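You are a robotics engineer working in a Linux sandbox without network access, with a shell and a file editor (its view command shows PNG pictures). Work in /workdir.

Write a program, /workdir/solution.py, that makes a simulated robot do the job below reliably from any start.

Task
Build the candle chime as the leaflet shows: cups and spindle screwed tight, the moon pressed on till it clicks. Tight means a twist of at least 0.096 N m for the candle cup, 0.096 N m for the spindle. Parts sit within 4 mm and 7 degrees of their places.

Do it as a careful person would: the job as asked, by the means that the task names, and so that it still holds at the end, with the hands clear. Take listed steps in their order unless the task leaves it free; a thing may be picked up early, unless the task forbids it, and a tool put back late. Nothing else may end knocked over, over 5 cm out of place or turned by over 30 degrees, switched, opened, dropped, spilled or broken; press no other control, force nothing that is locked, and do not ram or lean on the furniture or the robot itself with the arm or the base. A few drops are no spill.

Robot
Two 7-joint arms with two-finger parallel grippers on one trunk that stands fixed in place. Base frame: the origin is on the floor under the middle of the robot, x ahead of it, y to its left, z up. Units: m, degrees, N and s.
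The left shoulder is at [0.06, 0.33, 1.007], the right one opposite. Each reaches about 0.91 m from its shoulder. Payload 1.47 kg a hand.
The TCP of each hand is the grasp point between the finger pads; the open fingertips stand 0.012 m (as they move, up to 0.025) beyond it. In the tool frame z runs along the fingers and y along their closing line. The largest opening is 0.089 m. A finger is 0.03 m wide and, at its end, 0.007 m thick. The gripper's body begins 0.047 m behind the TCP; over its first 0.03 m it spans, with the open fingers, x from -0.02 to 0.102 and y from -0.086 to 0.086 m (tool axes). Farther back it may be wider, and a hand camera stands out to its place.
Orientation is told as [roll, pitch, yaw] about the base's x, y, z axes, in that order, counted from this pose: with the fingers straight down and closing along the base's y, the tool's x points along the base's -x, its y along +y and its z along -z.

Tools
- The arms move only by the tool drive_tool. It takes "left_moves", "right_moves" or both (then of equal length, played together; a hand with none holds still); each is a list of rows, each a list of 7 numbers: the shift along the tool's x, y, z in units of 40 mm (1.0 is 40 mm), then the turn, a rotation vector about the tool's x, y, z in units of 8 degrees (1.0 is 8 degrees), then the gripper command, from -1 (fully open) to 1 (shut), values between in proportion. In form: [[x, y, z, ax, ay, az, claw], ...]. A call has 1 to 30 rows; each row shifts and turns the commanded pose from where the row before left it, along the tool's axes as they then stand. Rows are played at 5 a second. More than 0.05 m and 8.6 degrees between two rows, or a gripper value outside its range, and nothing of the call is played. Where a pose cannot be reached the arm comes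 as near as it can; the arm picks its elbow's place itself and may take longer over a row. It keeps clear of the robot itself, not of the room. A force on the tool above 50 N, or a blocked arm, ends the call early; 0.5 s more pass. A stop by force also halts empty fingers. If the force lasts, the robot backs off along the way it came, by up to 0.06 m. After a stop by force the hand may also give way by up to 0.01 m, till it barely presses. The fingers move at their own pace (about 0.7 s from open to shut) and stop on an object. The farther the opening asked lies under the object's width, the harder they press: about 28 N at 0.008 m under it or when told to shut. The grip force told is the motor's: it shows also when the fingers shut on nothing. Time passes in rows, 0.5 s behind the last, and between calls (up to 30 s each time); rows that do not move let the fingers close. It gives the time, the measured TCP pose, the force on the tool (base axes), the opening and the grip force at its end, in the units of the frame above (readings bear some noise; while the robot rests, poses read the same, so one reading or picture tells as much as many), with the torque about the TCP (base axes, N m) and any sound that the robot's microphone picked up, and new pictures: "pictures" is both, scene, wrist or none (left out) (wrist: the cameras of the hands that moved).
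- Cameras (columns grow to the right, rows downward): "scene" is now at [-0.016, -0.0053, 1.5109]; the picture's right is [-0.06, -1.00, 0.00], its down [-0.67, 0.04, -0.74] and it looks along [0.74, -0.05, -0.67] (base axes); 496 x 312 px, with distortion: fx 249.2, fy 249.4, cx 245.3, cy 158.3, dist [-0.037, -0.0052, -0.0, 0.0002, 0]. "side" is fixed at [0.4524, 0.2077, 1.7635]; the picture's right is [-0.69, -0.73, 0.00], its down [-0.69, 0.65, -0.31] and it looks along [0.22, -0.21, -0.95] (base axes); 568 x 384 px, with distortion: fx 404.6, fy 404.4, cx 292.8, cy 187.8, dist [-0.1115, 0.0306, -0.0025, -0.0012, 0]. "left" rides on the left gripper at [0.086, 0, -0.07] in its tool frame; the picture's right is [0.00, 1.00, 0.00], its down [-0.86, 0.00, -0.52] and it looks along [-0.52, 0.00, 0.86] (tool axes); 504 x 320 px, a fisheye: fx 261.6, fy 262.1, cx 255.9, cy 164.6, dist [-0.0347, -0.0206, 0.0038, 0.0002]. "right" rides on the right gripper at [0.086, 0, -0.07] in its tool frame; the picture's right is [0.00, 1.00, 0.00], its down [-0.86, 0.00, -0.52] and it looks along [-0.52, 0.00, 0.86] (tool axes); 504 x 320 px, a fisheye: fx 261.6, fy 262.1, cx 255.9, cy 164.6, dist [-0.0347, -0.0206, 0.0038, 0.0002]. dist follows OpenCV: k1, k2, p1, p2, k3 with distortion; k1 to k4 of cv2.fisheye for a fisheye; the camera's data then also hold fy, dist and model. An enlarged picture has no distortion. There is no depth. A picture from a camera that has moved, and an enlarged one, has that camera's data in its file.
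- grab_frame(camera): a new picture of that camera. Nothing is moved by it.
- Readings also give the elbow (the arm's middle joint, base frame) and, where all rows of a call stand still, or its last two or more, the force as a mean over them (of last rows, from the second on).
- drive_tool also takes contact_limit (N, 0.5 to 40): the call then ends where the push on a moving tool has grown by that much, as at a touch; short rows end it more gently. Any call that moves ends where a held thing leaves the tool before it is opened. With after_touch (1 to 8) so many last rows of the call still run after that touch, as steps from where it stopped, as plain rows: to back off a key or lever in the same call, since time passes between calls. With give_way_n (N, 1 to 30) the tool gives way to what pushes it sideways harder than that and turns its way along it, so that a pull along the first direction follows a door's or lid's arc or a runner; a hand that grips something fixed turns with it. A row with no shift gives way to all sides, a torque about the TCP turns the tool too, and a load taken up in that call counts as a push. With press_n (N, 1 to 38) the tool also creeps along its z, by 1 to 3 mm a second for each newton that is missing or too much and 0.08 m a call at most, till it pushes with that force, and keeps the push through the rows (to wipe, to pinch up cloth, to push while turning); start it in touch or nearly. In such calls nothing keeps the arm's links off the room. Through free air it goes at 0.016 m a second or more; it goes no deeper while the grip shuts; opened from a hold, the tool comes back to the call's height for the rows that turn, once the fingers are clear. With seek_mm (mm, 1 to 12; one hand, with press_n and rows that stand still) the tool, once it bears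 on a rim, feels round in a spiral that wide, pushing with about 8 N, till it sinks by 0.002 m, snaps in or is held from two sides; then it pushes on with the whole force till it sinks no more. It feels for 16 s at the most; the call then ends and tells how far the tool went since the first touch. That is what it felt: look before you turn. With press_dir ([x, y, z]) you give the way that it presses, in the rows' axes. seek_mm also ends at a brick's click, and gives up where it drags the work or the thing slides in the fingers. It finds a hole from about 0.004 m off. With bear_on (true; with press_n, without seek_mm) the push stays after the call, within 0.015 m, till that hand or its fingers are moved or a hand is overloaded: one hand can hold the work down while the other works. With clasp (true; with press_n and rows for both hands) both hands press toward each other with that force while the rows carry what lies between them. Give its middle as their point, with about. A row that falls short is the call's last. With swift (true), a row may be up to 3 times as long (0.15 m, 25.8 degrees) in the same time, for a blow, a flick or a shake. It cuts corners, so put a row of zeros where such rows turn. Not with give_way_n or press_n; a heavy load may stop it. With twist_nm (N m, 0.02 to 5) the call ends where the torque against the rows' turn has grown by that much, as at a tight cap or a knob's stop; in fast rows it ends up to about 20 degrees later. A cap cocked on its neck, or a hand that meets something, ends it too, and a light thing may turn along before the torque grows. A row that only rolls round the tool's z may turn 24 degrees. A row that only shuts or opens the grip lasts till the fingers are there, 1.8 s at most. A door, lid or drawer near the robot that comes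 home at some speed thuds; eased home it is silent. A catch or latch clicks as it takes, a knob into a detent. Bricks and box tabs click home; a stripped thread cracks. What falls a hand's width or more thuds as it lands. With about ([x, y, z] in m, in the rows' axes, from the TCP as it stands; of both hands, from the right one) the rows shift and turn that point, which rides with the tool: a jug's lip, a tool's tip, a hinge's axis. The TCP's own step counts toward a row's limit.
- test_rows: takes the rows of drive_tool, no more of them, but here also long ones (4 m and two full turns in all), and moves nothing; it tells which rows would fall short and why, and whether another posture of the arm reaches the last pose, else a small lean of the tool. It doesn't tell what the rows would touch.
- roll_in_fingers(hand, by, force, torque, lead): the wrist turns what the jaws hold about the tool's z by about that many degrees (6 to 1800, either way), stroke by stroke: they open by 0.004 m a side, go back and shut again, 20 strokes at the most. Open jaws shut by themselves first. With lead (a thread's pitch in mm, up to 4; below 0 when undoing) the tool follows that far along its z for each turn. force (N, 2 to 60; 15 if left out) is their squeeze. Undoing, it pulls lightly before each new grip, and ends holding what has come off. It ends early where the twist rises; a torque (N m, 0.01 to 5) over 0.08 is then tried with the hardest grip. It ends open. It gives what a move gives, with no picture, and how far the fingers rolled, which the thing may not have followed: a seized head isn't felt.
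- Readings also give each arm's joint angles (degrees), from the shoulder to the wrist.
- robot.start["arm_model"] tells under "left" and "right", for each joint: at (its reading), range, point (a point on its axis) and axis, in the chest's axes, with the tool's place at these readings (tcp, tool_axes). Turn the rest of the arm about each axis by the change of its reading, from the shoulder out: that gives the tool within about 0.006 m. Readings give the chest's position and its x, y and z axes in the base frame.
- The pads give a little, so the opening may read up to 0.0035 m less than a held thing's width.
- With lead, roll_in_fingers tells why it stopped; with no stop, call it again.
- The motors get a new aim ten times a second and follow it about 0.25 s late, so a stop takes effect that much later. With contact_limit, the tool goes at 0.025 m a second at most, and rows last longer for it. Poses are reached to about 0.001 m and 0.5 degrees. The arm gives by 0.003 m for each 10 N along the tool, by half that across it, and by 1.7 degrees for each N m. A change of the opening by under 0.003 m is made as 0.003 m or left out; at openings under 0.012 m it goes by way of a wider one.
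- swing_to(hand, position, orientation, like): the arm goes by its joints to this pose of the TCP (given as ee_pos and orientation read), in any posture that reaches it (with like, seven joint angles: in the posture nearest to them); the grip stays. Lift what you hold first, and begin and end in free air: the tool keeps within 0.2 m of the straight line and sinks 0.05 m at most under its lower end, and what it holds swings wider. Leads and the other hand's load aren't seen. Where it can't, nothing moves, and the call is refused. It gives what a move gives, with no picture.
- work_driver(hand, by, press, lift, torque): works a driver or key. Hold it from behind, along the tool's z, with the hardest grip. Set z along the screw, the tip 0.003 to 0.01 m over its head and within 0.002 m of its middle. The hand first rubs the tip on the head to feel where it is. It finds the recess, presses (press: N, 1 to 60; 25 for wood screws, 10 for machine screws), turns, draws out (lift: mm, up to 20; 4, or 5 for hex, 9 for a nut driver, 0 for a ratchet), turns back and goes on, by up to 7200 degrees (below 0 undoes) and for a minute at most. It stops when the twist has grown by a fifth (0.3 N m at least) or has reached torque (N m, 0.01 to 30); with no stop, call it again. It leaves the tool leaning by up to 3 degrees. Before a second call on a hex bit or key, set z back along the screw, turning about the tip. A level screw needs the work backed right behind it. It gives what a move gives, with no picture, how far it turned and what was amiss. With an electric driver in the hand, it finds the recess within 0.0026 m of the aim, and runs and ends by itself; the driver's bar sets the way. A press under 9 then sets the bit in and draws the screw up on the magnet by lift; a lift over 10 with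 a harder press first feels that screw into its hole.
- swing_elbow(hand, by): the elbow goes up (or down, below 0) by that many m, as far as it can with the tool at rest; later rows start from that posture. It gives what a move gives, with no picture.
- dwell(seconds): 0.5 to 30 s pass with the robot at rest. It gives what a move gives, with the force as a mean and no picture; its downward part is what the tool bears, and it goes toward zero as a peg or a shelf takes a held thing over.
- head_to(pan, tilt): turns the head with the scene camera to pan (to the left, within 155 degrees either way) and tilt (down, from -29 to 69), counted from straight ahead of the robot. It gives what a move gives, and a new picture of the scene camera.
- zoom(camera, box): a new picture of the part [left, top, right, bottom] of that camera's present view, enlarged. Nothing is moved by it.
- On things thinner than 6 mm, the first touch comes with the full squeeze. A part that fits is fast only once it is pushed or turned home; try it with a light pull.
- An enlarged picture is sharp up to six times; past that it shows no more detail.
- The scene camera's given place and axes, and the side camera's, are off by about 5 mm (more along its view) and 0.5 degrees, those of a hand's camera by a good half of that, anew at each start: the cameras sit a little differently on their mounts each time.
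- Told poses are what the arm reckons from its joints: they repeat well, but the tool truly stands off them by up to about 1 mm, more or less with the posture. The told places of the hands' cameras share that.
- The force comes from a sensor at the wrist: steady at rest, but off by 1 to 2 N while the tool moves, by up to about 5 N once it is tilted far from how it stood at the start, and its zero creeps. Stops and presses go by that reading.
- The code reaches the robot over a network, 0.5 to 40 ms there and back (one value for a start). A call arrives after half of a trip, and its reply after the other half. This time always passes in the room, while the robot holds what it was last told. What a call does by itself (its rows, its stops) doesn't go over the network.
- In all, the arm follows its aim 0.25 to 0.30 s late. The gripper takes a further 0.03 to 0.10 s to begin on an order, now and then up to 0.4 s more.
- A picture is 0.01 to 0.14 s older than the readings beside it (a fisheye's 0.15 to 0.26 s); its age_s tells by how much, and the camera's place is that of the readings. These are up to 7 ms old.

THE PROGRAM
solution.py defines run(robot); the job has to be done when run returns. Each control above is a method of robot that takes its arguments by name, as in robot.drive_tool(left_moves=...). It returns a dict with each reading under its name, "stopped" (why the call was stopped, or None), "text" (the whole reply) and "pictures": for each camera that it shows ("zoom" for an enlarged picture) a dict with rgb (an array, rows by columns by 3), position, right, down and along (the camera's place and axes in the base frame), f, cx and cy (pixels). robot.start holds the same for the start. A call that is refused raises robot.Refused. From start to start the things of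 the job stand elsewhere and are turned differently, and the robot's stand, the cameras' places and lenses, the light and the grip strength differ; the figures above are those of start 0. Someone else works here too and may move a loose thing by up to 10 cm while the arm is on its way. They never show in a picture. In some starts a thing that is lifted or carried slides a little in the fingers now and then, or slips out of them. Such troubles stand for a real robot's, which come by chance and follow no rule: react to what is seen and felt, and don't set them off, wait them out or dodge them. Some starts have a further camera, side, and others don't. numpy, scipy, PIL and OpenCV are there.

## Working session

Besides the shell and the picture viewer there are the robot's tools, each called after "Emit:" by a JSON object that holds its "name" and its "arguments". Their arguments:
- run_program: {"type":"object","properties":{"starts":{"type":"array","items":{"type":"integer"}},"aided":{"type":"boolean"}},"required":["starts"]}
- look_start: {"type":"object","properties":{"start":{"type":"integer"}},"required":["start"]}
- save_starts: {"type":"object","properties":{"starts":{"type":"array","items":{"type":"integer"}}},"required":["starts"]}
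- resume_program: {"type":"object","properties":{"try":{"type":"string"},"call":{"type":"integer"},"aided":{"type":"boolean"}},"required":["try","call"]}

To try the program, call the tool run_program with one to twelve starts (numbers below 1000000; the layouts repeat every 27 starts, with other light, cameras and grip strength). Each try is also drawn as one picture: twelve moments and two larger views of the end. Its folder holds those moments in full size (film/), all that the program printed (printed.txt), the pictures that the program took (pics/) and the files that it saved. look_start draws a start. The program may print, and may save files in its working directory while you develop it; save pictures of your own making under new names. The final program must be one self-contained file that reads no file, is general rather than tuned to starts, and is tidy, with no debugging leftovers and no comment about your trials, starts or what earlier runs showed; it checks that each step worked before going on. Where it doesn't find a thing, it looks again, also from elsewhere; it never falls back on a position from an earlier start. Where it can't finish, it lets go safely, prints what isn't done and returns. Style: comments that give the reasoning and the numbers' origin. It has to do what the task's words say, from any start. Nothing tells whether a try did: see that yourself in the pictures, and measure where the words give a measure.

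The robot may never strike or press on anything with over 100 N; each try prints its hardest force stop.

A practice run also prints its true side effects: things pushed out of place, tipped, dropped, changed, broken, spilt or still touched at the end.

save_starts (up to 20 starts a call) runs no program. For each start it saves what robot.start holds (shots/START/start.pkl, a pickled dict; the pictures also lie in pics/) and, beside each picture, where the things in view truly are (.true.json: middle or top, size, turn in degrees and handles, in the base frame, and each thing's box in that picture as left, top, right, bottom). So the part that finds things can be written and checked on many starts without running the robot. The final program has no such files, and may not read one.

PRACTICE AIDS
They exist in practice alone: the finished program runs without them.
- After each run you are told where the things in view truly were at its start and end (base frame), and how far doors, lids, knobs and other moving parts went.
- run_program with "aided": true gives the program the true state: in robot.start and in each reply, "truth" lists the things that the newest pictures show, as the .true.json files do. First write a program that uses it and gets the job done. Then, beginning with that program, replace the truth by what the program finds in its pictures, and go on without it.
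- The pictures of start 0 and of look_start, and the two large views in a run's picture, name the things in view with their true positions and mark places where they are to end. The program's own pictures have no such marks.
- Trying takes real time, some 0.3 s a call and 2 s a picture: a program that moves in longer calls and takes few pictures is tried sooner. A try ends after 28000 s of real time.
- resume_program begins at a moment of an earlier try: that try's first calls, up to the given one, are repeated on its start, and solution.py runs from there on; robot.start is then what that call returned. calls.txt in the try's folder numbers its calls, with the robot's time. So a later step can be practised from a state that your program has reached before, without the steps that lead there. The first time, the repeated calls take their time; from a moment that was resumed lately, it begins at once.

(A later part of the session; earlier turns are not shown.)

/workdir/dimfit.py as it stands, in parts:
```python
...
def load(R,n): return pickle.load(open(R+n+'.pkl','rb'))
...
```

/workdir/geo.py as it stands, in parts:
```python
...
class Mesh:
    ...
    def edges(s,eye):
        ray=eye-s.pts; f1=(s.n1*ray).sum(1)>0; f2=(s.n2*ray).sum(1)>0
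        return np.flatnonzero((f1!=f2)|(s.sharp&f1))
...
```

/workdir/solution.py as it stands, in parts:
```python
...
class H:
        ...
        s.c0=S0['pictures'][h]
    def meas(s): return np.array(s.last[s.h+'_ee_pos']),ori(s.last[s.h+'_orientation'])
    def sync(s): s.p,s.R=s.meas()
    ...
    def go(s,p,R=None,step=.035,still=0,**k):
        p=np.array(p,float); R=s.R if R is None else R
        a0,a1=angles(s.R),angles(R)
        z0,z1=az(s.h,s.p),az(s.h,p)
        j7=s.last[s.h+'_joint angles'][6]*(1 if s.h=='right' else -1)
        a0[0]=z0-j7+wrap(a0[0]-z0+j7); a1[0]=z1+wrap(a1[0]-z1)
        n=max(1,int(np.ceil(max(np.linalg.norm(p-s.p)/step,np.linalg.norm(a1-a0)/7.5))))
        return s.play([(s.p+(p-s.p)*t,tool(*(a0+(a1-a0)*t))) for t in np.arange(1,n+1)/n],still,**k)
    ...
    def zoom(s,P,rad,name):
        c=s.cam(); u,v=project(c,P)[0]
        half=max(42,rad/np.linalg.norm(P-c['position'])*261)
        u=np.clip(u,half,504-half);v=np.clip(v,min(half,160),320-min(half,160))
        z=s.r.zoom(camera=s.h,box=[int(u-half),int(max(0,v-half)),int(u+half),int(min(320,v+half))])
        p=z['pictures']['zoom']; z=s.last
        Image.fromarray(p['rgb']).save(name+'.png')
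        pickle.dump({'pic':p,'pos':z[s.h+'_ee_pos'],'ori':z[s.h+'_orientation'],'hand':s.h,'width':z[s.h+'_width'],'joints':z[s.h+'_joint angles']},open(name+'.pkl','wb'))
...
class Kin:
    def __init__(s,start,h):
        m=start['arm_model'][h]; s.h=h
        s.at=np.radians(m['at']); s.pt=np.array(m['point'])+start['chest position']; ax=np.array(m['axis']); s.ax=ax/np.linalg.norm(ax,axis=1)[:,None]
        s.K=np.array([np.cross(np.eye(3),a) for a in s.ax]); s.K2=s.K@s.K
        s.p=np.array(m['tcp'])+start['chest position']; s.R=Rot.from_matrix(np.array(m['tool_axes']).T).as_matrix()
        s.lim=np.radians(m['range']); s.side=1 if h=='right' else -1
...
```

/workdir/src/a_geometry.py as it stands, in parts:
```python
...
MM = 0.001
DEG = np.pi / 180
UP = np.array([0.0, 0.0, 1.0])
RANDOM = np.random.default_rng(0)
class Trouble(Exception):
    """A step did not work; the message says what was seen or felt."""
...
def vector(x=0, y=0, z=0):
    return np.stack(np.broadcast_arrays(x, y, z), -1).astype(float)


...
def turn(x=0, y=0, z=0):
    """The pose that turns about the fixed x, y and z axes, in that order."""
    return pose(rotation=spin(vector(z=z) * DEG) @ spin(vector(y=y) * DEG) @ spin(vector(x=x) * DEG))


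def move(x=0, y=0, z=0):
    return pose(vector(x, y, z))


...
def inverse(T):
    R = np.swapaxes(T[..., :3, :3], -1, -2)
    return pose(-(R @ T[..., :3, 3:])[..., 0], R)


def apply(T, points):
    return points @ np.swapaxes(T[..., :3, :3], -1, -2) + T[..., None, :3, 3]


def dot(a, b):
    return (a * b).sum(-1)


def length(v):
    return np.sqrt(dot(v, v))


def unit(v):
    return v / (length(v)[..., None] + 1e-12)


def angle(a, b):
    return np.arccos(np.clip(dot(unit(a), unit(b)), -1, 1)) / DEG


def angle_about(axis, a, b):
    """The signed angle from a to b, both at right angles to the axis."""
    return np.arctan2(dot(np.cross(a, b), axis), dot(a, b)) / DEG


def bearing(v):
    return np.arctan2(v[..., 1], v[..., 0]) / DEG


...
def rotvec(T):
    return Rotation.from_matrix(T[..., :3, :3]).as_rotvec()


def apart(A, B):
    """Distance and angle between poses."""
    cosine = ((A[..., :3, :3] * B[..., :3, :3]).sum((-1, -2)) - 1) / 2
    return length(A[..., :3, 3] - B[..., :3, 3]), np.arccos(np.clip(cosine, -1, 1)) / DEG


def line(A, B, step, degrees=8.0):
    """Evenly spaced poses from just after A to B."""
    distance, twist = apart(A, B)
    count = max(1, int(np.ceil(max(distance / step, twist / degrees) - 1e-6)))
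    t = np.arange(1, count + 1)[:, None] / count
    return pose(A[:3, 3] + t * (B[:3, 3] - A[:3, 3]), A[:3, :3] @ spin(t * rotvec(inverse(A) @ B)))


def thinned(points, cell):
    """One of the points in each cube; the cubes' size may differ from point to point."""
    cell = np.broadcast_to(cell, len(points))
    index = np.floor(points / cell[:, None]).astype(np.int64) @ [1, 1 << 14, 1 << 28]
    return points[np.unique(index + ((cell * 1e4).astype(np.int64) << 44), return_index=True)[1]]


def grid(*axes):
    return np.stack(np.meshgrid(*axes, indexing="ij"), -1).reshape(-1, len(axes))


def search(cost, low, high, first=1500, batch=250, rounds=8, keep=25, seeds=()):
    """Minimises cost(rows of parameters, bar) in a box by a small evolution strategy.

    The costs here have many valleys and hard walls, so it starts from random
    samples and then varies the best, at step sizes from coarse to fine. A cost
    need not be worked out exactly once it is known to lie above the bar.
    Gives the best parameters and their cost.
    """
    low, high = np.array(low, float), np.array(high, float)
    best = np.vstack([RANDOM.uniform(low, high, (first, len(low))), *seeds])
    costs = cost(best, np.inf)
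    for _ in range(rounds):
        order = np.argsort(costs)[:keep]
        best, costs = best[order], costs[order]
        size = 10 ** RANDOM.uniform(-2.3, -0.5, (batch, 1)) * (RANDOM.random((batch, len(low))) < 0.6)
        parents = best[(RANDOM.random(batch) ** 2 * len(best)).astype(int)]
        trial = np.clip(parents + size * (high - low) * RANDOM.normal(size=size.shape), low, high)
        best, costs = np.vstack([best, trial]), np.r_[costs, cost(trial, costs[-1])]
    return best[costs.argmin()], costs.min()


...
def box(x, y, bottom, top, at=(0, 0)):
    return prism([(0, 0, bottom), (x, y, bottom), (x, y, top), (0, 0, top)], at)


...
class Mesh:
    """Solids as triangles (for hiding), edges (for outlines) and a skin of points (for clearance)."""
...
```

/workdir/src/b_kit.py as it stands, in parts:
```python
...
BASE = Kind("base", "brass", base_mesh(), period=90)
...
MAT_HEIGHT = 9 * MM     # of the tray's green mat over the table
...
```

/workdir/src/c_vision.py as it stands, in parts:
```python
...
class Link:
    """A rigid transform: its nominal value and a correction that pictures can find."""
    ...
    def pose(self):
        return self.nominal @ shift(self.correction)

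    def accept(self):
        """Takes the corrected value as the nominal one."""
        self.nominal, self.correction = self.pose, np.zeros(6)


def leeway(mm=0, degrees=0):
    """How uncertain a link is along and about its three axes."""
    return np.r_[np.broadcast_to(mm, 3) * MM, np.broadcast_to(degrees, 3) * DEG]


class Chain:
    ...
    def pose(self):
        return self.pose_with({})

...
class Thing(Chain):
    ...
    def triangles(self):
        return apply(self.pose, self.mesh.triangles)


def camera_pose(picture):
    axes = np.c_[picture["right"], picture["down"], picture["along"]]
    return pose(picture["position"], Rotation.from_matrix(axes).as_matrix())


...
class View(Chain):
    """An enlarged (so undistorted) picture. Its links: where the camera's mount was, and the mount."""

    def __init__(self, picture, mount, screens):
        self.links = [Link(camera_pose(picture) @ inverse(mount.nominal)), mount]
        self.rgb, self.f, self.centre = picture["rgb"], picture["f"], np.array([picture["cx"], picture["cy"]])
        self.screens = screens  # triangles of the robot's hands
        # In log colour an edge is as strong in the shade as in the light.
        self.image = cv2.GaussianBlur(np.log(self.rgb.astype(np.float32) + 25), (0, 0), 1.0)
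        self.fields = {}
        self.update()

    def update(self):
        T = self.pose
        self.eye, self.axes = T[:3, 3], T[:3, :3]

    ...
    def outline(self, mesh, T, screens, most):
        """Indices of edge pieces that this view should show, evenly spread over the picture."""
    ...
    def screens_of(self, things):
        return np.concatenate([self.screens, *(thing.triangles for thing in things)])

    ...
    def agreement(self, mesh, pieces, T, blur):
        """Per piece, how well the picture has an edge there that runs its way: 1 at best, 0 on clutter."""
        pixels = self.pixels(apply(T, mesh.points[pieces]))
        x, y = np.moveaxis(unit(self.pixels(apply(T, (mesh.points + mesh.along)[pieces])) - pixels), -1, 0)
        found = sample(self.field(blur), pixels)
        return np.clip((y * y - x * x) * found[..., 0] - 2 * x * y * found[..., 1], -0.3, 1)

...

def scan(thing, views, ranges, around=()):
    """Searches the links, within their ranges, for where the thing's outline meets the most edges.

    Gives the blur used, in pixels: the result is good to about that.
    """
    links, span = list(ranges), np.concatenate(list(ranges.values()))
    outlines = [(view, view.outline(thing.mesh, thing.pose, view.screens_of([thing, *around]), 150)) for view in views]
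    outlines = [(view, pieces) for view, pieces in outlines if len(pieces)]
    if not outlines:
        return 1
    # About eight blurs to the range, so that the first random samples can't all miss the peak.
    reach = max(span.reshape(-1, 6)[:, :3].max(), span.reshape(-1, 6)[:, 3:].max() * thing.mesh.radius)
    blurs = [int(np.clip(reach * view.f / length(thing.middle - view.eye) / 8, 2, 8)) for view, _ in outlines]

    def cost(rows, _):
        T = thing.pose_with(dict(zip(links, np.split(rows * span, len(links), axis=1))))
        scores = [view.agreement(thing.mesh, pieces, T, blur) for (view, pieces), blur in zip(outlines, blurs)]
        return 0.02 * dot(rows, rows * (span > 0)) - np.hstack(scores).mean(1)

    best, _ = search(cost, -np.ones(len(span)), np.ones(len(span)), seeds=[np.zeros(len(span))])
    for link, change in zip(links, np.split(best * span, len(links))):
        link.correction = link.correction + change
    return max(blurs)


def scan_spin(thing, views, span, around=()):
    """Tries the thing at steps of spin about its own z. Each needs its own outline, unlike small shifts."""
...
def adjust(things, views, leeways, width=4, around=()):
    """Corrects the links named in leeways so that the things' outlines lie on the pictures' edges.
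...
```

```bash
cd /workdir; cat > build.sh <<'E'
#!/bin/bash
cd /workdir; cat src/[a-z]_*.py > prog.py
E
chmod +x build.sh; ./build.sh; cat > v1.py <<'E'
import pickle,glob,time
from prog import *
np.set_printoptions(precision=2,suppress=True,linewidth=160)
def told(d): return pose(d['pos'])@turn(*d['ori'])@turn(y=180)
a=np.array([-.5164,0,.8564]);a/=length(a)
M=pose((.086,0,-.07),np.c_[[0,1,0],np.cross(a,[0,1,0]),a])
for mode in ('pic','told'):
    mounts={h:Link(M) for h in('left','right')}
    base=Thing(BASE,[Link(move(.692,-.04,.749))])
    views=[];names=[]
    for f in sorted(glob.glob('runs/008_start0/base*.pkl')):
        d=pickle.load(open(f,'rb'));v=View(d['pic'],mounts[d['hand']],np.zeros((0,3,3)))
        if mode=='pic':
            E=inverse(told(d))@v.links[0].pose
            print(f[-10:],E[:3,3]/MM,rotvec(E)/DEG,d['joints'])
        else: v.links[0]=Link(told(d));v.update()
        views.append(v);names.append(f[-10:])
    t=time.time()
    L={base.links[0]:leeway(10,(0,0,5)),**{m:leeway(4,.5) for m in mounts.values()},**{v.links[0]:leeway(.5,.1) for v in views}}
    r=adjust([base],views,L,width=12)
    print(mode,r,time.time()-t,base.links[0].correction/leeway(1,1))
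    for h,m in mounts.items():print(h,m.correction/leeway(1,1))
    for n,v in zip(names,views):print(n,v.links[0].correction/leeway(1,1))
    print('rms',np.sqrt(np.mean([(v.links[0].correction/leeway(1,1))**2 for v in views],0)))
E
python3 v1.py
```

```text
baseL0.pkl [-0.22 -0.15  0.21] [-0.03  0.11 -0.02] [19.6, 49.4, 18.2, 55.0, -14.0, 77.4, 154.8]
baseL1.pkl [-0.24 -0.15  0.33] [0.03 0.07 0.03] [28.6, 62.4, 5.2, 29.4, -7.6, 90.6, 127.9]
baseL2.pkl [0.24 0.14 0.16] [ 0.01 -0.14  0.05] [16.0, 25.4, 17.0, 98.0, -15.4, 28.2, 11.5]
baseL3.pkl [ 0.89 -0.   -0.06] [-0.04 -0.17 -0.03] [24.7, 69.1, 26.8, 20.2, -16.3, 86.7, -55.0]
baseL4.pkl [ 0.05 -0.59  0.21] [-0.13  0.02  0.02] [36.8, 29.4, 6.5, 97.4, -34.4, 43.1, -103.3]
baseR0.pkl [-0.31  0.43 -0.46] [-0.1  -0.07 -0.01] [31.4, 36.1, -9.7, 75.7, 6.2, 68.8, 171.2]
baseR1.pkl [-0.52 -0.39 -0.8 ] [-0.07 -0.13  0.03] [21.5, 43.5, -0.3, 62.9, 0.1, 73.8, 111.4]
baseR2.pkl [ 0.71 -0.71 -0.72] [ 0.08 -0.11  0.  ] [28.7, 37.1, 2.6, 76.2, -22.4, 58.8, 70.9]
baseR3.pkl [ 1.56 -0.38 -0.33] [ 0.07 -0.02  0.05] [2.5, 19.1, 23.4, 107.8, -9.4, 25.0, 0.1]
baseR4.pkl [ 1.22 -0.2  -0.41] [ 0.06 -0.03  0.04] [7.5, 28.1, 16.8, 112.3, -15.9, 11.4, 5.0]
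baseR5.pkl [ 0.71  0.46 -0.6 ] [ 0.01  0.09 -0.02] [4.9, 51.1, 36.1, 58.0, -19.5, 72.6, -56.7]
baseR6.pkl [-0.24  0.77 -0.71] [-0.06  0.01  0.03] [8.8, 36.8, 38.3, 89.2, -47.2, 62.3, -86.6]
baseR7.pkl [-0.57  0.59 -0.22] [-0.04  0.01  0.07] [16.6, 29.0, 31.1, 110.1, -73.8, 51.9, -64.7]
pic [(np.float64(0.7793587230806059), np.int64(6151))] 0.5121264457702637 [0.28 0.2  0.46 0.   0.   0.09]
left [-2.    2.88  3.56  0.38 -0.16 -0.07]
right [-2.74  0.16 -6.46  0.25 -0.11 -0.06]
baseL0.pkl [ 0.02  0.01  0.73  0.02 -0.    0.04]
baseL1.pkl [ 0.04 -0.06 -0.29 -0.02 -0.05  0.02]
baseL2.pkl [ 0.12 -0.65 -0.16  0.05 -0.04 -0.02]
baseL3.pkl [ 0.03  0.03 -0.34  0.    0.12 -0.01]
baseL4.pkl [-0.28  0.64  0.09 -0.04 -0.01 -0.03]
baseR0.pkl [-0.44 -0.19  0.42  0.06  0.05 -0.02]
baseR1.pkl [-0.11  0.02  0.98  0.02  0.09 -0.  ]
baseR2.pkl [ 0.3   0.42 -0.23 -0.09  0.07 -0.03]
baseR3.pkl [ 0.02  0.32 -0.51 -0.02 -0.09 -0.03]
baseR4.pkl [-0.31  0.19  0.2  -0.04 -0.07  0.  ]
baseR5.pkl [ 0.24 -0.06 -0.68  0.03  0.04  0.01]
baseR6.pkl [ 0.25 -0.35 -0.18  0.03 -0.06  0.04]
baseR7.pkl [ 0.09 -0.39 -0.1   0.   -0.03  0.03]
rms [0.22 0.34 0.46 0.04 0.06 0.03]
told [(np.float64(0.7789856245450938), np.int64(6151))] 0.5592062473297119 [ 0.16 -0.21 -0.66  0.    0.   -0.06]
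left [-1.77  2.05  4.63  0.34 -0.24  0.14]
right [-2.5  -0.28 -6.15  0.23 -0.15  0.03]
baseL0.pkl [-0.31 -0.15  0.94  0.04  0.05  0.05]
baseL1.pkl [-0.44 -0.25 -0.04  0.03 -0.03  0.02]
baseL2.pkl [-0.29 -0.23 -0.3  -0.   -0.12 -0.04]
baseL3.pkl [ 0.69  0.31 -0.61 -0.04  0.08 -0.01]
baseL4.pkl [ 0.3   0.29  0.06 -0.02  0.03 -0.02]
baseR0.pkl [-0.67  0.04  0.53  0.01  0.02 -0.03]
baseR1.pkl [-0.49 -0.16  0.82  0.01  0.01  0.  ]
baseR2.pkl [ 0.36 -0.01 -0.35 -0.03  0.05 -0.02]
baseR3.pkl [ 0.42  0.06 -0.51  0.03 -0.05 -0.02]
baseR4.pkl [-0.11  0.1   0.15 -0.01 -0.07  0.  ]
baseR5.pkl [ 0.32  0.16 -0.62  0.02  0.1   0.  ]
baseR6.pkl [ 0.16 -0.02 -0.19 -0.01 -0.05  0.03]
baseR7.pkl [ 0.05 -0.21  0.09  0.    0.    0.04]
rms [0.4  0.18 0.49 0.02 0.06 0.03]
```

```bash
cd /workdir; python3 - <<'E'
import re
s=open('src/c_vision.py').read()
s=s.replace('''    """An enlarged (so undistorted) picture. Its links: where the camera's mount was, and the mount."""

    def __init__(self, picture, mount, screens):
        self.links = [Link(camera_pose(picture) @ inverse(mount.nominal)), mount]
''','''    """An enlarged (so undistorted) picture. Its links: where the hand or head stood, and the camera's mount."""

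    def __init__(self, picture, stand, mount, screens):
        self.links = [stand, mount]
''')
s=s.replace('''def scan(thing, views''','''class Camera:
    def __init__(self, robot, name, stand):
        self.robot, self.name, self.lens = robot, name, robot.start["pictures"][name]
        self.mount = Link(inverse(stand) @ camera_pose(self.lens))

    def shoot(self, stand, points, screens):
        """An enlarged picture that takes in the points. The lens's distortion is small enough for a margin to cover."""
        q = apply(inverse(stand.pose @ self.mount.pose), points)
        off_axis = np.minimum(angle(q, UP), 80) * DEG
        radius = self.lens["f"] * (off_axis if self.lens.get("model") == "fisheye" else np.tan(off_axis))
        pixels = unit(q[:, :2]) * radius[:, None] + (self.lens["cx"], self.lens["cy"])
        size = np.array(self.lens["rgb"].shape[1::-1])
        # A box under a sixth of the picture's width shows no more detail.
        half = np.minimum(np.maximum(np.ptp(pixels, axis=0) / 2 + 5, size[0] / 12), size / 2)
        middle = np.clip((pixels.min(0) + pixels.max(0)) / 2, half, size - half)
        reply = self.robot.zoom(camera=self.name, box=np.rint(np.r_[middle - half, middle + half]).astype(int).tolist())
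        return View(reply["pictures"]["zoom"], stand, self.mount, screens)


def scan(thing, views''')
open('src/c_vision.py','w').write(s)
E
cat > src/d_arm.py <<'E'


# ---------------------------------------------------------------------- arms

WIDEST = 89             # mm: the grippers' largest opening
ROW = (0.04, 8)         # drive_tool's units of shift and turn; also the longest row used here
SETTLE = 3              # rows that stand still before a picture: the arm is 0.3 s late, the picture 0.26 s old
UPPER_ARM, FOREARM, WRIST_OFFSET, HAND_LENGTH = 0.2977, 0.3512, 0.076, 0.247    # from robot.start["arm_model"]
FOREARM_KINK = 12.75    # the forearm's own axis lies this far under the line from elbow to wrist
CUBE = Mesh(box(0.5, 0.5, 0, 1, (0.5, 0.5))).triangles / MM


def tool_axes(heading, lean):
    """The tool with its x (the camera's side) at this bearing and its fingers leaned that way from straight down."""
    return turn(x=180, y=-lean, z=heading)


def fingertip(opening):
    """How far the fingertips stand beyond the TCP (mm): they swing on links of 55 mm, from 12 when open to 25."""
    return np.sqrt(55 ** 2 - (opening / 2 - 8.8) ** 2) - 30


def hand_boxes(opening):
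    """The hand as boxes (low and high corner, in the tool's frame) that count on both sides of y = 0.

    The sizes come from the gripper's description and from pictures that one hand took of the other.
    """
    h, t = opening / 2, fingertip(opening)
    boxes = [(-16, h, t - 11, 16, h + 7.5, t), (-16, h, t - 43, 16, h + 14, t - 11),                    # finger
             (-14, h + 3, t - 72, 14, h + 22, t - 43), (-8, h + 20, t - 72, 8, h + 34, t - 50),         # its root
             (-8, 35, t - 83 - 0.44 * h, 8, 54 + 0.76 * h, t - 61),                                     # its links
             (-23, -54, -62, 34, 54, -47), (-29, -54, -90, 37, 54, -62), (-38, -54, -165, 40, 54, -90),  # body
             (-58, -20, -122, -30, 20, -81), (-48, -48, -300, 48, 48, -165),                            # plug, wrist
             (73, -15, -104, 115, 15, -62), (38, -6, -128, 80, 6, -95)]                                 # camera
    return np.stack([np.stack([vector(*b[:3]) + 0 * vector(h), vector(*b[3:]) + 0 * vector(h)], -2) for b in boxes], -3) * MM


def solids(bodies):
    """Every box of the bodies, mirror images too, as a pose that also stretches the unit cube to it."""
    stretched = []
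    for T, boxes in bodies:
        for low, high in boxes:
            for y in {low[1], -high[1]}:
                stretched.append(T @ pose((low[0], y, low[2]), np.diag(high - low)))
    return np.array(stretched)


def filling(bodies, step=12 * MM):
    """Points that fill the bodies."""
    return np.concatenate([apply(S, grid(*(np.linspace(0, 1, 2 + int(side / step)) for side in length(S[:3, :3].T))))
                           for S in solids(bodies)])


def gaps(T, boxes, points):
    """For each pose of a body, how far each point lies outside its boxes (below 0 inside), along the freest axis."""
    x, y, z = np.moveaxis(inverse(T)[:, :3].astype(np.float32) @ np.c_[points, np.ones(len(points))].T.astype(np.float32), 1, 0)
    y, nearest = np.abs(y), np.inf
    middles, halves = (np.moveaxis(v, (-2, -1), (0, 1))[..., None].astype(np.float32)
                       for v in (boxes.mean(-2), np.ptp(boxes, axis=-2) / 2))
    for m, h in zip(middles, halves):
        nearest = np.minimum(nearest, np.maximum(np.maximum(abs(x - m[0]) - h[0], abs(y - m[1]) - h[1]), abs(z - m[2]) - h[2]))
    return nearest


class Space:
    """What a hand must keep clear of: the ground, and balls that are smallest near the places of work."""

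    def __init__(self, ground, points, places):
        def cells(p):
            far = length(p[:, None] - np.array(places)).min(1)
            return np.select([far < 0.03, far < 0.07, far < 0.15], [2, 4, 8], 16) * MM

        self.ground = ground
        points = points[points[:, 2] > ground(points) + 0.5 * MM]
        self.points = thinned(points, cells(points))
        self.radii = (0.6 * cells(self.points)).astype(np.float32)

    def clearance(self, arm, T, opening):
        """For each of a stack of tool poses, the least gap of hand, forearm and load to anything."""
        least, opening = np.full(len(T), np.inf), np.broadcast_to(opening, len(T))
        for i in range(0, len(T), 32):
            rows = slice(i, i + 32)
            for frames, boxes in arm.bodies(T[rows], opening[rows]):
                corners = boxes[..., CORNERS, (0, 1, 2)].reshape(boxes.shape[:-3] + (-1, 3))
                corners = apply(frames, np.concatenate([corners, corners * (1, -1, 1)], -2))
                least[rows] = np.min([least[rows], (corners[..., 2] - self.ground(corners)).min(1),
                                      (gaps(frames, boxes, self.points) - self.radii).min(1, initial=1)], 0)
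        return least

    def blocked(self, eyes, target, near):
        """Per eye, the degrees by which a ball reaches into the cone of sight. Balls near the target don't count."""
        distance = length(self.points - target)
        rays, distance = unit(self.points - target)[distance > near], distance[distance > near]
        off = np.arccos(np.clip(unit(eyes - target) @ rays.T, -1, 1)) / DEG
        return ((12 - off) * (distance < length(eyes - target)[:, None])).max(1, initial=0)


CORNERS = grid((0, 1), (0, 1), (0, 1))


class Arm:
    def __init__(self, robot, name):
        self.robot, self.name, self.reading = robot, name, robot.start
        self.shoulder = np.add(robot.start["arm_model"][name]["point"][1], robot.start["chest position"])
        self.aim, self.opening = self.told, WIDEST      # what the arm was last told to do
        self.camera = Camera(robot, name, self.told)
        self.load = None                                # the held thing; its last link places it in the tool

    def read(self, what):
        return np.array(self.reading[f"{self.name}_{what}"])

    @property
    def told(self):
        return move(*self.read("ee_pos")) @ turn(*self.read("orientation")) @ turn(y=180)

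    @property
    def width(self):
        return self.read("width") / MM

    @property
    def home(self):
        """Over the floor in front of the table, out of the head camera's way."""
        return move(0.36, 1.3 * self.shoulder[1], self.shoulder[2] + 0.04) @ tool_axes(0, 0)

    def links(self, T):
        """Elbow, wrist, the forearm's axis and the wrist offset's direction, with the elbow up as the arm keeps it."""
        z = T[..., :3, 2]
        flange = T[..., :3, 3] - HAND_LENGTH * z
        axis = flange - self.shoulder
        for _ in range(4):
            offset = unit(axis - dot(axis, z)[..., None] * z)
            wrist = flange - WRIST_OFFSET * offset
            span, out = length(wrist - self.shoulder)[..., None], unit(wrist - self.shoulder)
            up = unit(UP - out * out[..., 2:])
            rise = np.arccos(np.clip((UPPER_ARM ** 2 + span ** 2 - FOREARM ** 2) / (2 * UPPER_ARM * span), -1, 1))
            elbow = self.shoulder + UPPER_ARM * (np.cos(rise) * out + np.sin(rise) * up)
            fall = np.arcsin(np.clip(UPPER_ARM * np.sin(rise) / FOREARM, -1, 1)) + FOREARM_KINK * DEG
            axis = np.cos(fall) * out - np.sin(fall) * up
        return elbow, wrist, axis, offset

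    def strain(self, T):
        """0 where the arm reaches the pose with ease, 1 at the edge of what it can follow, more beyond.

        The edges: the arm nearly stretched (0.649 m) or folded, the wrist nearly straight (there
        the last joints spin wildly), and the two rolling joints near their stops at 175 degrees.
        """
        _, wrist, axis, offset = self.links(T)
        z, span = T[..., :3, 2], length(wrist - self.shoulder)
        bend = angle(axis, z)
        forearm_roll = angle_about(axis, np.cross(UP, wrist - self.shoulder), np.cross(axis, z))
        hand_roll = angle_about(z, offset, T[..., :3, 0])
        return np.max([0 * span, (span - 0.585) / 0.04, (0.3 - span) / 0.05, (0.17 - wrist[..., 0]) / 0.05,
                       (40 - bend) / 18, (bend - 130) / 20, (abs(forearm_roll) - 125) / 30, (abs(hand_roll) - 140) / 22], 0)

    def bodies(self, T, opening):
        """Hand, forearm and load as pairs of pose and boxes."""
        elbow, wrist, *_ = self.links(T)
        along = unit(elbow - wrist)
        across = unit(np.cross(UP, along))
        bodies = [(T, hand_boxes(opening)),
                  (pose(wrist, np.stack([along, across, np.cross(along, across)], -1)),
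                   np.array([[(-0.05, -0.05, -0.05), (FOREARM, 0.05, 0.05)]]))]
        if self.load:
            half = np.ptp(self.load.mesh.skin, axis=0) / 2
            bodies.append((T @ self.load.links[-1].pose @ pose(self.load.mesh.middle), np.array([[-half, half]])))
        return bodies

    def play(self, poses=(), rest=0, **limits):
        """Drives through the poses, then stands still for some rows. Tells whether it got to the last one."""
        poses = np.array([self.aim, *poses])
        poses = np.concatenate([poses, np.repeat(poses[-1:], rest, 0)])
        steps = inverse(poses[:-1]) @ poses[1:]
        rows = np.c_[steps[:, :3, 3] / ROW[0], rotvec(steps) / DEG / ROW[1], np.full(len(steps), 1 - 2 * self.opening / WIDEST)]
        for i in range(0, len(rows), 30):
            self.reading = self.robot.drive_tool(**{f"{self.name}_moves": rows[i:i + 30].tolist()}, **limits)
            self.aim = poses[min(i + 30, len(rows))]
            distance, twist = apart(self.aim, self.told)
            if self.reading["stopped"] or distance > 4 * MM or twist > 2:
                self.aim = self.told
                return False
        return True

    def slide(self, goal, step=ROW[0], rest=0, **limits):
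        """A straight move; its speed is five steps a second."""
        return self.play(line(self.aim, goal, step), rest, **limits)

    def set_fingers(self, opening):
        self.opening = float(opening)
        self.play(rest=1)

    def unwind(self):
        """Rolls the hand till its last joint stands in the middle of its range."""
        roll = self.read("joint angles")[6]
        count = int(abs(roll) / 20) + 1
        self.play(self.aim @ turn(z=-roll * np.arange(1, count + 1) / count))

    def route(self, goal, space):
        """The corners of the quickest free way to the goal among random poses, by a lazily checked road map."""
        ends, opening = np.array([self.aim, goal]), self.width
        between = line(*ends, 0.005, 1)
        between = between[RANDOM.integers(len(between), size=60)]
        between[30:, :3, :3] = tool_axes(RANDOM.uniform(-130, 130, 30), RANDOM.uniform(0, 30, 30))[:, :3, :3]
        nodes = np.concatenate([ends, *(move(z=d) @ ends for d in (0.03, 0.08, 0.15)),
                                *(ends @ move(z=-d) for d in (0.04, 0.1)),
                                pose(RANDOM.uniform((-0.2, -0.1, -0.02), (0.03, 0.1, 0.16), (60, 3))) @ between])
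        at_ends = space.clearance(self, ends, opening), np.maximum(self.strain(ends), 1)

        def penalty(poses):
            """A gap of 20 mm is wanted, since the arm cuts corners; near the ends, only as much as they leave."""
            distance, twist = apart(poses[:, None], ends)
            away = distance + twist * DEG * 0.05
            wanted = np.minimum((at_ends[0] + 0.15 * away).min(1), 20 * MM)
            gap = space.clearance(self, poses, opening)
            fatal = (gap < np.minimum(wanted - MM, 3 * MM)) | (self.strain(poses) > (at_ends[1] - 3 * away).max(1).clip(1) + 0.05)
            return (np.maximum(wanted - gap, 0) / (6 * MM)) ** 2 + 1e4 * fatal

        nodes = nodes[(penalty(nodes) < 1e4) | (np.arange(len(nodes)) < 2)]
        distance, twist = apart(nodes[:, None], nodes)
        costs, checked = np.maximum(distance / ROW[0], twist / ROW[1]) + 2, set()
        while True:
            totals, previous = dijkstra(costs, indices=1, return_predecessors=True)
            path = [0]
            while path[-1] != 1:
                path.append(previous[path[-1]])
            unchecked = [edge for edge in itertools.pairwise(path) if edge not in checked]
            if totals[0] >= 1e4:
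                return None
            if not unchecked:
                return nodes[path[1:]]
            i, j = unchecked[0]
            costs[i, j] = costs[j, i] = costs[i, j] + penalty(line(nodes[i], nodes[j], 0.012, 5)).sum()
            checked |= {(i, j), (j, i)}
E
cat > src/e_world.py <<'E'


# --------------------------------------------------------------------- world

class World:
    """The robot, and all that it knows of the table."""

    def __init__(self, robot):
        self.robot, self.arms = robot, [Arm(robot, "left"), Arm(robot, "right")]
        self.head_stand = camera_pose(robot.start["pictures"]["scene"])
        self.head = Camera(robot, "scene", self.head_stand)
        self.base, self.tray, self.table = None, None, 0
        self.built, self.loose, self.clutter = [], [], np.zeros((0, 3))

    def other(self, arm):
        return self.arms[arm is self.arms[0]]

    def ground(self, points):
        """The height of table, mat or base plate under the points."""
        height = np.full(points.shape[:-1], self.table)
        if self.tray:
            height += MAT_HEIGHT * (abs(apply(inverse(self.tray.pose), points)[..., :2]) < TRAY_HALF).all(-1)
        if self.base:
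            height += PLATE[1] * (length(points[..., :2] - self.base.pose[:2, 3]) < PLATE[0])
        return height

    def space(self, places, arm=None, without=(), extra=()):
        """The obstacles round the places; with an arm named, the other arm is one of them."""
        points = [self.clutter, *extra, *(thing.skin for thing in [self.base, self.tray, *self.built, *self.loose]
                                           if thing and thing not in without)]
        if arm:
            other = self.other(arm)
            points.append(filling(other.bodies(other.aim, other.width)))
        return Space(self.ground, np.concatenate(points), places)

    def screens(self):
        """The hands' triangles."""
        boxes = solids([(arm.told, hand_boxes(arm.width)) for arm in self.arms])
        return apply(boxes[:, None], CUBE).reshape(-1, 3, 3)

    def shoot(self, arm, points):
        """A picture of the points from the arm's camera or, with no arm, from the head's."""
        if arm is None:
            return self.head.shoot(Link(self.head_stand), points, self.screens())
        return arm.camera.shoot(Link(arm.told), points, self.screens())

    def travel(self, arm, goal, rest=SETTLE):
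        """Takes the tool to the goal through free air."""
        for _ in range(3):
            distance, twist = apart(arm.told, goal)
            if distance < 1.5 * MM and twist < 1:
                return
            corners = arm.route(goal, self.space([arm.aim[:3, 3], goal[:3, 3]], arm))
            if corners is None:
                continue
            # A row that stands still at each corner lets the arm catch up.
            legs = [[*line(a, b, *ROW), b] for a, b in itertools.pairwise([arm.aim, *corners])]
            arrived = arm.play(sum(legs, [])[:-1], rest)
            arm.aim = arm.told
            if arrived:
                return
        raise Trouble(f"the {arm.name} hand finds no free way ({arm.reading['stopped']})")

    def viewpoint(self, arm, target, space, wish, near=0.03):
        """A free tool pose whose camera sees the target, as the wish (a cost of tool pose and eye) likes best."""
        def tool(rows):
            heading, lean, tilt, down, aside, distance = rows.T
            T = tool_axes(heading, lean) @ turn(x=tilt)
            eye = target - (T @ turn(x=aside, y=-down))[:, :3, 2] * distance[:, None]
            return pose(eye - T[:, :3, :3] @ arm.camera.mount.pose[:3, 3]) @ T, eye

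        def cost(rows, bar):
            T, eye = tool(rows)
            distance, twist = apart(T, arm.aim)
            strain = arm.strain(T)
            total = wish(T, eye) + strain ** 2 + 100 * np.maximum(strain - 0.9, 0) + distance + twist / 200
            open_ = total < min(bar, 15)
            gap = space.clearance(arm, T[open_], arm.width)
            total[open_] += np.maximum(25 * MM - gap, 0) / MM + space.blocked(eye[open_], target, near) / 3
            return total + 100 * ~open_

        # The camera looks 31 degrees off the tool's z; from 15 to 40 the fingers are out of the way.
        rows, value = search(cost, (-180, -60, -60, 15, -25, 0.13), (180, 80, 60, 40, 25, 0.45))
        if value > 15:
            raise Trouble(f"the {arm.name} camera finds no view")
        return tool(rows[None])[0][0]

    def go_home(self, arm):
        self.travel(arm, arm.home, rest=0)

    def find_base(self):
        """Finds the base's round plate with the head camera, at whatever height its size tells."""
        for pan in (0, 25, -25):
            self.head_stand = camera_pose(self.robot.head_to(pan=pan, tilt=47)["pictures"]["scene"])
            spots = grid(np.arange(0.4, 1, 0.008), np.arange(-0.5, 0.5, 0.008), np.arange(0.6, 0.95, 0.03))
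            view = self.shoot(None, spots[::97])
            pieces = view.outline(BASE.mesh, pose(spots.mean(0)), None, 50)
            scores = [view.agreement(BASE.mesh, pieces, pose(some), 2).mean(1) for some in np.array_split(spots, 50)]
            base = Thing(BASE, [Link(pose(spots[np.concatenate(scores).argmax()]))])
            adjust([base], [view], {base.links[0]: leeway(50)})
            view = self.shoot(None, around(base.middle, 0.11))
            adjust([base], [view], {base.links[0]: leeway(50)}, width=8)
            scan_spin(base, [view], 45)
            if adjust([base], [view], {base.links[0]: leeway(20, (0, 0, 5))})[0][0] > 0.4:
                self.base, self.table = base, base.pose[2, 3] - MAT_HEIGHT
                base.links[0].accept()
                return view
        raise Trouble("the chime's base is not to be seen")

    def calibrate(self, head_view):
        """Finds how the three cameras truly sit: only then do views with a differently turned hand agree on the base."""
        base, views = self.base, [head_view]
        # Till the table has been looked at, all that is up to 0.15 m over it counts as taken.
        self.clutter = base.middle + grid(np.arange(-0.2, 0.3, 0.02), np.arange(-0.5, 0.5, 0.02), [0.15])
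        for arm in self.arms:
            ahead = bearing(base.middle - arm.shoulder)
            for heading, lean in ((-100, 35), (-30, 15), (40, 30), (110, 10)):
                wished = tool_axes(ahead + heading * np.sign(ahead), lean)
                self.travel(arm, self.viewpoint(arm, base.middle, self.space([base.middle], arm),
                                                lambda T, eye: apart(T, wished)[1] / 10 + 20 * length(eye - base.middle),
                                                near=0.2))
                views.append(self.shoot(arm, around(base.middle, 0.1)))
                # At first a camera is up to 20 mm off; the view's own link takes that up, to find the right edges.
                seen = Thing(BASE, [Link(base.pose)])
                scan(seen, views[-1:], {seen.links[0]: leeway(20)})
                adjust([seen], views[-1:], {seen.links[0]: leeway(20, (0, 0, 2))})
                stand = views[-1].links[0]
                stand.correction[:3] = stand.nominal[:3, :3].T @ (base.pose - seen.pose)[:3, 3]
                views[-1].update()
            self.go_home(arm)
        # The sizes of the cameras' and the arms' errors are those of the robot's description.
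        leeways = {base.links[0]: leeway(20, (0, 0, 2)), self.head.mount: leeway(6, 0.5),
                   **{arm.camera.mount: leeway(4, 0.4) for arm in self.arms},
                   **{view.links[0]: leeway(0.5, 0.08) for view in views[1:]}}
        if adjust([base], views, leeways, width=3)[0][0] < 0.4:
            raise Trouble("the cameras do not agree on the base")
        base.links[0].accept()
        self.table = base.pose[2, 3] - MAT_HEIGHT
        return views

    def overview(self):
        """Pictures of the whole tray and the table round it: three from the head, and two from over it with each hand."""
        middle = (self.tray or self.base).pose[:3, 3]
        for arm in self.arms:
            self.go_home(arm)
        views = [self.shoot(None, around(middle + (-0.02, y, 0), (0.22, 0.17, 0))) for y in (0.3, 0, -0.3)]
        for arm in self.arms:
            for y in (0.35, 0.12):
                target = middle + (-0.02, np.sign(arm.shoulder[1]) * y, 0)
                self.travel(arm, self.viewpoint(arm, target, self.space([target], arm),
                                                lambda T, eye: 40 * length(eye - target - 0.42 * UP), near=0.2))
                views.append(self.shoot(arm, around(target, (0.21, 0.17, 0))))
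            self.go_home(arm)
        return views
E
cat >> src/a_geometry.py <<'E'
E
python3 - <<'E'
s=open('/workdir/src/a_geometry.py').read()
s=s.replace('''def search(cost''','''def around(middle, half):
    """The middles of the faces of a box."""
    return middle + np.vstack([np.eye(3), -np.eye(3)]) * half


def search(cost''')
open('/workdir/src/a_geometry.py','w').write(s)
s=open('/workdir/src/b_kit.py').read()
s+='''PLATE = (85 * MM, 8 * MM)   # the base plate's radius and height
TRAY_HALF = (0.165, 0.375)
'''
open('/workdir/src/b_kit.py','w').write(s)
E
cat > dev.py <<'E'


# ================================================================ DEV HARNESS
import pickle, time as _time, os as _os, sys as _sys
np.set_printoptions(precision=2, suppress=True, linewidth=170)
_G = globals()
def _names():
    d = {}
    for k, v in _G.items():
        if isinstance(v, (Kind, Mesh)): d[id(v)] = k
        if isinstance(v, Kind):
            d[id(v.mesh)] = k + '.mesh'
            if v.holder: d[id(v.holder)] = k + '.holder'
    return d
def save(path, obj):
    names = _names()
    class P(pickle.Pickler):
        def persistent_id(self, o):
            if hasattr(type(o), 'IS_ROBOT'): return 'ROBOT'
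            if isinstance(o, type) and _G.get(o.__name__) is o: return o.__name__
            return names.get(id(o))
        def reducer_override(self, o):
            if isinstance(o, View):
                return _G['View'], (dict(rgb=o.rgb, f=o.f, cx=o.centre[0], cy=o.centre[1]), *o.links, o.screens)
            return NotImplemented
    with open(path, 'wb') as f: P(f).dump(obj)
def load(path, robot=None):
    class U(pickle.Unpickler):
        def persistent_load(self, n): return robot if n == 'ROBOT' else eval(n, _G)
    with open(path, 'rb') as f: return U(f).load()
class Spy:
    """Counts calls, keeps the last reply and the truth."""
    IS_ROBOT = True
    def __init__(s, robot): s.r, s.start, s.Refused, s.n, s.t, s.truth, s.log = robot, robot.start, robot.Refused, 0, 0, [], open('log.txt', 'w', 1)
    def __getattr__(s, name):
        f = getattr(s.r, name)
        def call(**k):
            out = f(**k); s.n += 1; s.t = out.get('t', s.t); s.truth = out.get('truth') or s.truth
            h = 'left' if 'left_moves' in k else 'right' if 'right_moves' in k else None
            if h:
                known = ('left', 'right', 't:', 'chest', 'head', 'stopped', 'truth')
                extra = ' '.join(x for x in out['text'].split('\n') if not x.startswith(known))
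                print(s.n, 't', out['t'], h[0], len(k[h + '_moves']), {a: b for a, b in k.items() if 'moves' not in a} or '', 'p', out[h + '_ee_pos'], 'F', out.get(h + '_mean force', out[h + '_force']),
                      'T', out[h + '_torque'], 'w', out[h + '_width'], 'j', np.round(out[h + '_joint angles']).astype(int).tolist(), (out['stopped'] or '')[:150], extra[:200], file=s.log)
            else: print(s.n, name, k, file=s.log)
            return out
        return call
def note(robot, *a): print('##', *a, file=robot.log)
def draw(view, things, around=(), scale=1):
    im = cv2.resize(view.rgb, None, fx=scale, fy=scale, interpolation=cv2.INTER_CUBIC).copy()
    sc = view.screens_of([*things, *around])
    for t in things:
        p = view.outline(t.mesh, t.pose, sc, 300)
        for u, v in (view.pixels(apply(t.pose, t.mesh.points[p])) + .5) * scale - .5:
            cv2.circle(im, (int(round(u)), int(round(v))), 0, (255, 0, 0), -1)
    return im
def sheet(path, ims, cols):
    from PIL import Image
    h, w = max(i.shape[0] for i in ims), max(i.shape[1] for i in ims)
    o = Image.new('RGB', (w * cols, h * -(-len(ims) // cols)))
    for k, i in enumerate(ims): o.paste(Image.fromarray(i), (w * (k % cols), h * (k // cols)))
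    o.save(path)
E
cat > exp.py <<'E'
def run(robot):
    robot = Spy(robot); t0=_time.time()
    w = World(robot)
    for arm in w.arms:
        arm.slide(move(z=max(0, 1.05 - arm.aim[2, 3])) @ arm.aim); arm.unwind()
    for arm in w.arms: w.go_home(arm)
    hv = w.find_base()
    print('base', w.base.pose[:3, 3] / MM, bearing(w.base.pose[:3, 0]), robot.t)
    cal = w.calibrate(hv)
    print('base', w.base.pose[:3, 3] / MM, bearing(w.base.pose[:3, 0]), robot.t)
    print([c.mount.correction / leeway(1, 1) for c in (w.head, *(a.camera for a in w.arms))])
    views = w.overview()
    save('survey.pk', (w, cal, views))
    print(robot.t, _time.time()-t0, _time.process_time())
E
cat > build.sh <<'E'
#!/bin/bash
# build.sh [experiment file]: prog.py = the program + harness; solution.py = that + the experiment, or the program alone
cd /workdir; cat src/[a-z]_*.py dev.py > prog.py
if [ -n "$1" ]; then cat prog.py "$1" > solution.py; else cat src/[a-z]_*.py > solution.py; fi
E
./build.sh exp.py; python3 -c "import solution"
```

```text
(no output)
```

Emit:
{"name": "run_program", "arguments": {"starts": [0], "aided": true}}

```text
start 0: the program crashed; ended at 8 s after 7 calls; force stops 0; side effects: none; picture: runs/013_start0/film.png
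truly, at the start (base frame, m): chime candle middle [0.587, 0.29, 0.798], turned -90.0 degrees; chime candle middle [0.637, 0.29, 0.798], turned -90.0 degrees; chime candle middle [0.687, 0.29, 0.798], turned -90.0 degrees; chime candle middle [0.737, 0.29, 0.798], turned -90.0 degrees; chime column middle [0.667, 0.22, 0.819], turned -90.0 degrees; bell bar middle [0.837, -0.04, 0.776], turned -90.0 degrees; dome bell middle [0.742, 0.109, 0.757], turned -17.0 degrees; dome bell middle [0.513, -0.139, 0.748], turned 46.0 degrees; star carrier middle [0.782, -0.255, 0.769], turned -90.0 degrees; star striker middle [0.582, -0.375, 0.8], turned -105.0 degrees; star striker middle [0.642, -0.375, 0.8], turned -85.0 degrees; star striker middle [0.702, -0.375, 0.8], turned -65.0 degrees; vane wheel middle [0.792, 0.2, 0.771], turned -90.0 degrees; candle cup middle [0.6, 0.361, 0.755], turned 58.0 degrees; candle cup middle [0.526, 0.143, 0.755], turned -19.0 degrees; candle cup middle [0.748, -0.374, 0.764], turned 23.0 degrees
truly, at the end (base frame, m): chime candle middle [0.587, 0.29, 0.798], turned -90.0 degrees; chime candle middle [0.637, 0.29, 0.798], turned -90.0 degrees; chime candle middle [0.687, 0.29, 0.798], turned -90.0 degrees; chime candle middle [0.737, 0.29, 0.798], turned -90.0 degrees; chime column middle [0.667, 0.22, 0.819], turned -90.0 degrees; bell bar middle [0.837, -0.04, 0.776], turned -90.0 degrees; dome bell middle [0.742, 0.109, 0.757], turned -17.0 degrees; dome bell middle [0.513, -0.139, 0.748], turned 46.0 degrees; star carrier middle [0.782, -0.255, 0.769], turned -90.0 degrees; star striker middle [0.582, -0.375, 0.8], turned -105.0 degrees; star striker middle [0.642, -0.375, 0.8], turned -85.0 degrees; star striker middle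 [0.702, -0.375, 0.8], turned -65.0 degrees; vane wheel middle [0.792, 0.2, 0.771], turned -90.0 degrees; candle cup middle [0.6, 0.361, 0.755], turned 58.0 degrees; candle cup middle [0.526, 0.143, 0.755], turned -19.0 degrees; candle cup middle [0.748, -0.374, 0.764], turned 23.0 degrees
Traceback (most recent call last):
  File "solution.py", line 1086, in run
    for arm in w.arms: w.go_home(arm)
                       ~~~~~~~~~^^^^^
  File "solution.py", line 953, in go_home
    self.travel(arm, arm.home, rest=0)
    ~~~~~~~~~~~^^^^^^^^^^^^^^^^^^^^^^^
  File "solution.py", line 926, in travel
    raise Trouble(f"the {arm.name} hand finds no free way ({arm.reading['stopped']})")
<run_path>.Trouble: the left hand finds no free way (None)
```

```bash
cd /workdir; cat runs/013_start0/log.txt; cat runs/013_start0/calls.txt
```

```text
1 t 0.8 l 1  p [0.3976, 0.2376, 1.0611] F [-0.02, 0.01, -0.04] T [-0.02, 0.0, 0.0] w 0.0887 j [36, -26, -16, 126, -7, 80, -157]  
2 t 2.5 l 8  p [0.3977, 0.2358, 1.0595] F [0.0, 0.0, 0.2] T [0.01, 0.0, 0.0] w 0.0887 j [156, -104, -23, 114, -70, 156, -175]  
3 t 3.2 r 1  p [0.4461, -0.1226, 1.05] F [-0.1, 0.1, 0.1] T [-0.02, -0.01, 0.0] w 0.0887 j [43, -8, -14, 112, -2, 76, -150]  
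4 t 5.4 r 8  p [0.446, -0.1224, 1.0503] F [-0.3, -0.1, 0.3] T [0.01, -0.04, 0.01] w 0.0887 j [31, -8, -3, 112, 0, 76, -1]  
5 t 6.1 l 12  p [0.3978, 0.2371, 1.0615] F [-0.3, 0.0, 0.5] T [0.01, -0.04, 0.0] w 0.0887 j [156, -104, -23, 114, -70, 156, -175]  
6 t 6.8 l 12  p [0.3978, 0.2371, 1.0615] F [-0.3, -0.2, 0.5] T [0.04, -0.05, 0.0] w 0.0887 j [156, -104, -23, 114, -70, 156, -175]  
7 t 7.6 l 12  p [0.3978, 0.2371, 1.0615] F [-0.1, -0.1, 0.3] T [0.01, -0.02, 0.0] w 0.0887 j [156, -104, -23, 114, -70, 156, -175]  
1 0.8 s drive_tool
2 2.5 s drive_tool
3 3.2 s drive_tool
4 5.4 s drive_tool
5 6.1 s drive_tool
6 6.8 s drive_tool
7 7.6 s drive_tool
```

```bash
cd /workdir; python3 - <<'E'
s=open('src/d_arm.py').read()
s=s.replace('''        roll = self.read("joint angles")[6]
''','''        model = self.robot.start["arm_model"][self.name]
        roll = self.read("joint angles")[6] * np.sign(np.dot(model["axis"][6], model["tool_axes"][2]))
''')
open('src/d_arm.py','w').write(s)
s=open('src/e_world.py').read()
s=s.replace("self.table = None, None, 0","self.table = None, None, 0.0")
open('src/e_world.py','w').write(s)
E
./build.sh exp.py
```

```text
(no output)
```

Emit:
{"name": "run_program", "arguments": {"starts": [0], "aided": true}}

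```text
start 0: the program ran to its end; ended at 67 s after 42 calls; force stops 0; side effects: none; picture: runs/014_start0/film.png
truly, at the start (base frame, m): chime candle middle [0.587, 0.29, 0.798], turned -90.0 degrees; chime candle middle [0.637, 0.29, 0.798], turned -90.0 degrees; chime candle middle [0.687, 0.29, 0.798], turned -90.0 degrees; chime candle middle [0.737, 0.29, 0.798], turned -90.0 degrees; chime column middle [0.667, 0.22, 0.819], turned -90.0 degrees; bell bar middle [0.837, -0.04, 0.776], turned -90.0 degrees; dome bell middle [0.742, 0.109, 0.757], turned -17.0 degrees; dome bell middle [0.513, -0.139, 0.748], turned 46.0 degrees; star carrier middle [0.782, -0.255, 0.769], turned -90.0 degrees; star striker middle [0.582, -0.375, 0.8], turned -105.0 degrees; star striker middle [0.642, -0.375, 0.8], turned -85.0 degrees; star striker middle [0.702, -0.375, 0.8], turned -65.0 degrees; vane wheel middle [0.792, 0.2, 0.771], turned -90.0 degrees; candle cup middle [0.6, 0.361, 0.755], turned 58.0 degrees; candle cup middle [0.526, 0.143, 0.755], turned -19.0 degrees; candle cup middle [0.748, -0.374, 0.764], turned 23.0 degrees
truly, at the end (base frame, m): chime candle middle [0.587, 0.29, 0.798], turned -90.0 degrees; chime candle middle [0.637, 0.29, 0.798], turned -90.0 degrees; chime candle middle [0.687, 0.29, 0.798], turned -90.0 degrees; chime candle middle [0.737, 0.29, 0.798], turned -90.0 degrees; chime column middle [0.667, 0.22, 0.819], turned -90.0 degrees; bell bar middle [0.837, -0.04, 0.776], turned -90.0 degrees; dome bell middle [0.742, 0.109, 0.757], turned -17.0 degrees; dome bell middle [0.513, -0.139, 0.748], turned 46.0 degrees; star carrier middle [0.782, -0.255, 0.769], turned -90.0 degrees; star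 striker middle [0.582, -0.375, 0.8], turned -105.0 degrees; star striker middle [0.642, -0.375, 0.8], turned -85.0 degrees; star striker middle [0.702, -0.375, 0.8], turned -65.0 degrees; vane wheel middle [0.792, 0.2, 0.771], turned -90.0 degrees; candle cup middle [0.6, 0.361, 0.755], turned 58.0 degrees; candle cup middle [0.526, 0.143, 0.755], turned -19.0 degrees; candle cup middle [0.748, -0.374, 0.764], turned 23.0 degrees
base [715.19 -41.63 740.08] -0.23008348046023555 10.5
base [692.45 -40.22 747.61] -0.14020940595703682 49.2
[array([  2.  ,   4.95, -16.18,  -0.3 ,  -0.18,   0.15]), array([-1.05,  1.79,  5.05,  0.26, -0.32,  0.15]), array([-1.69, -0.94, -6.02,  0.22, -0.35,  0.29])]
67.2 66.83829617500305 6.479171904
```

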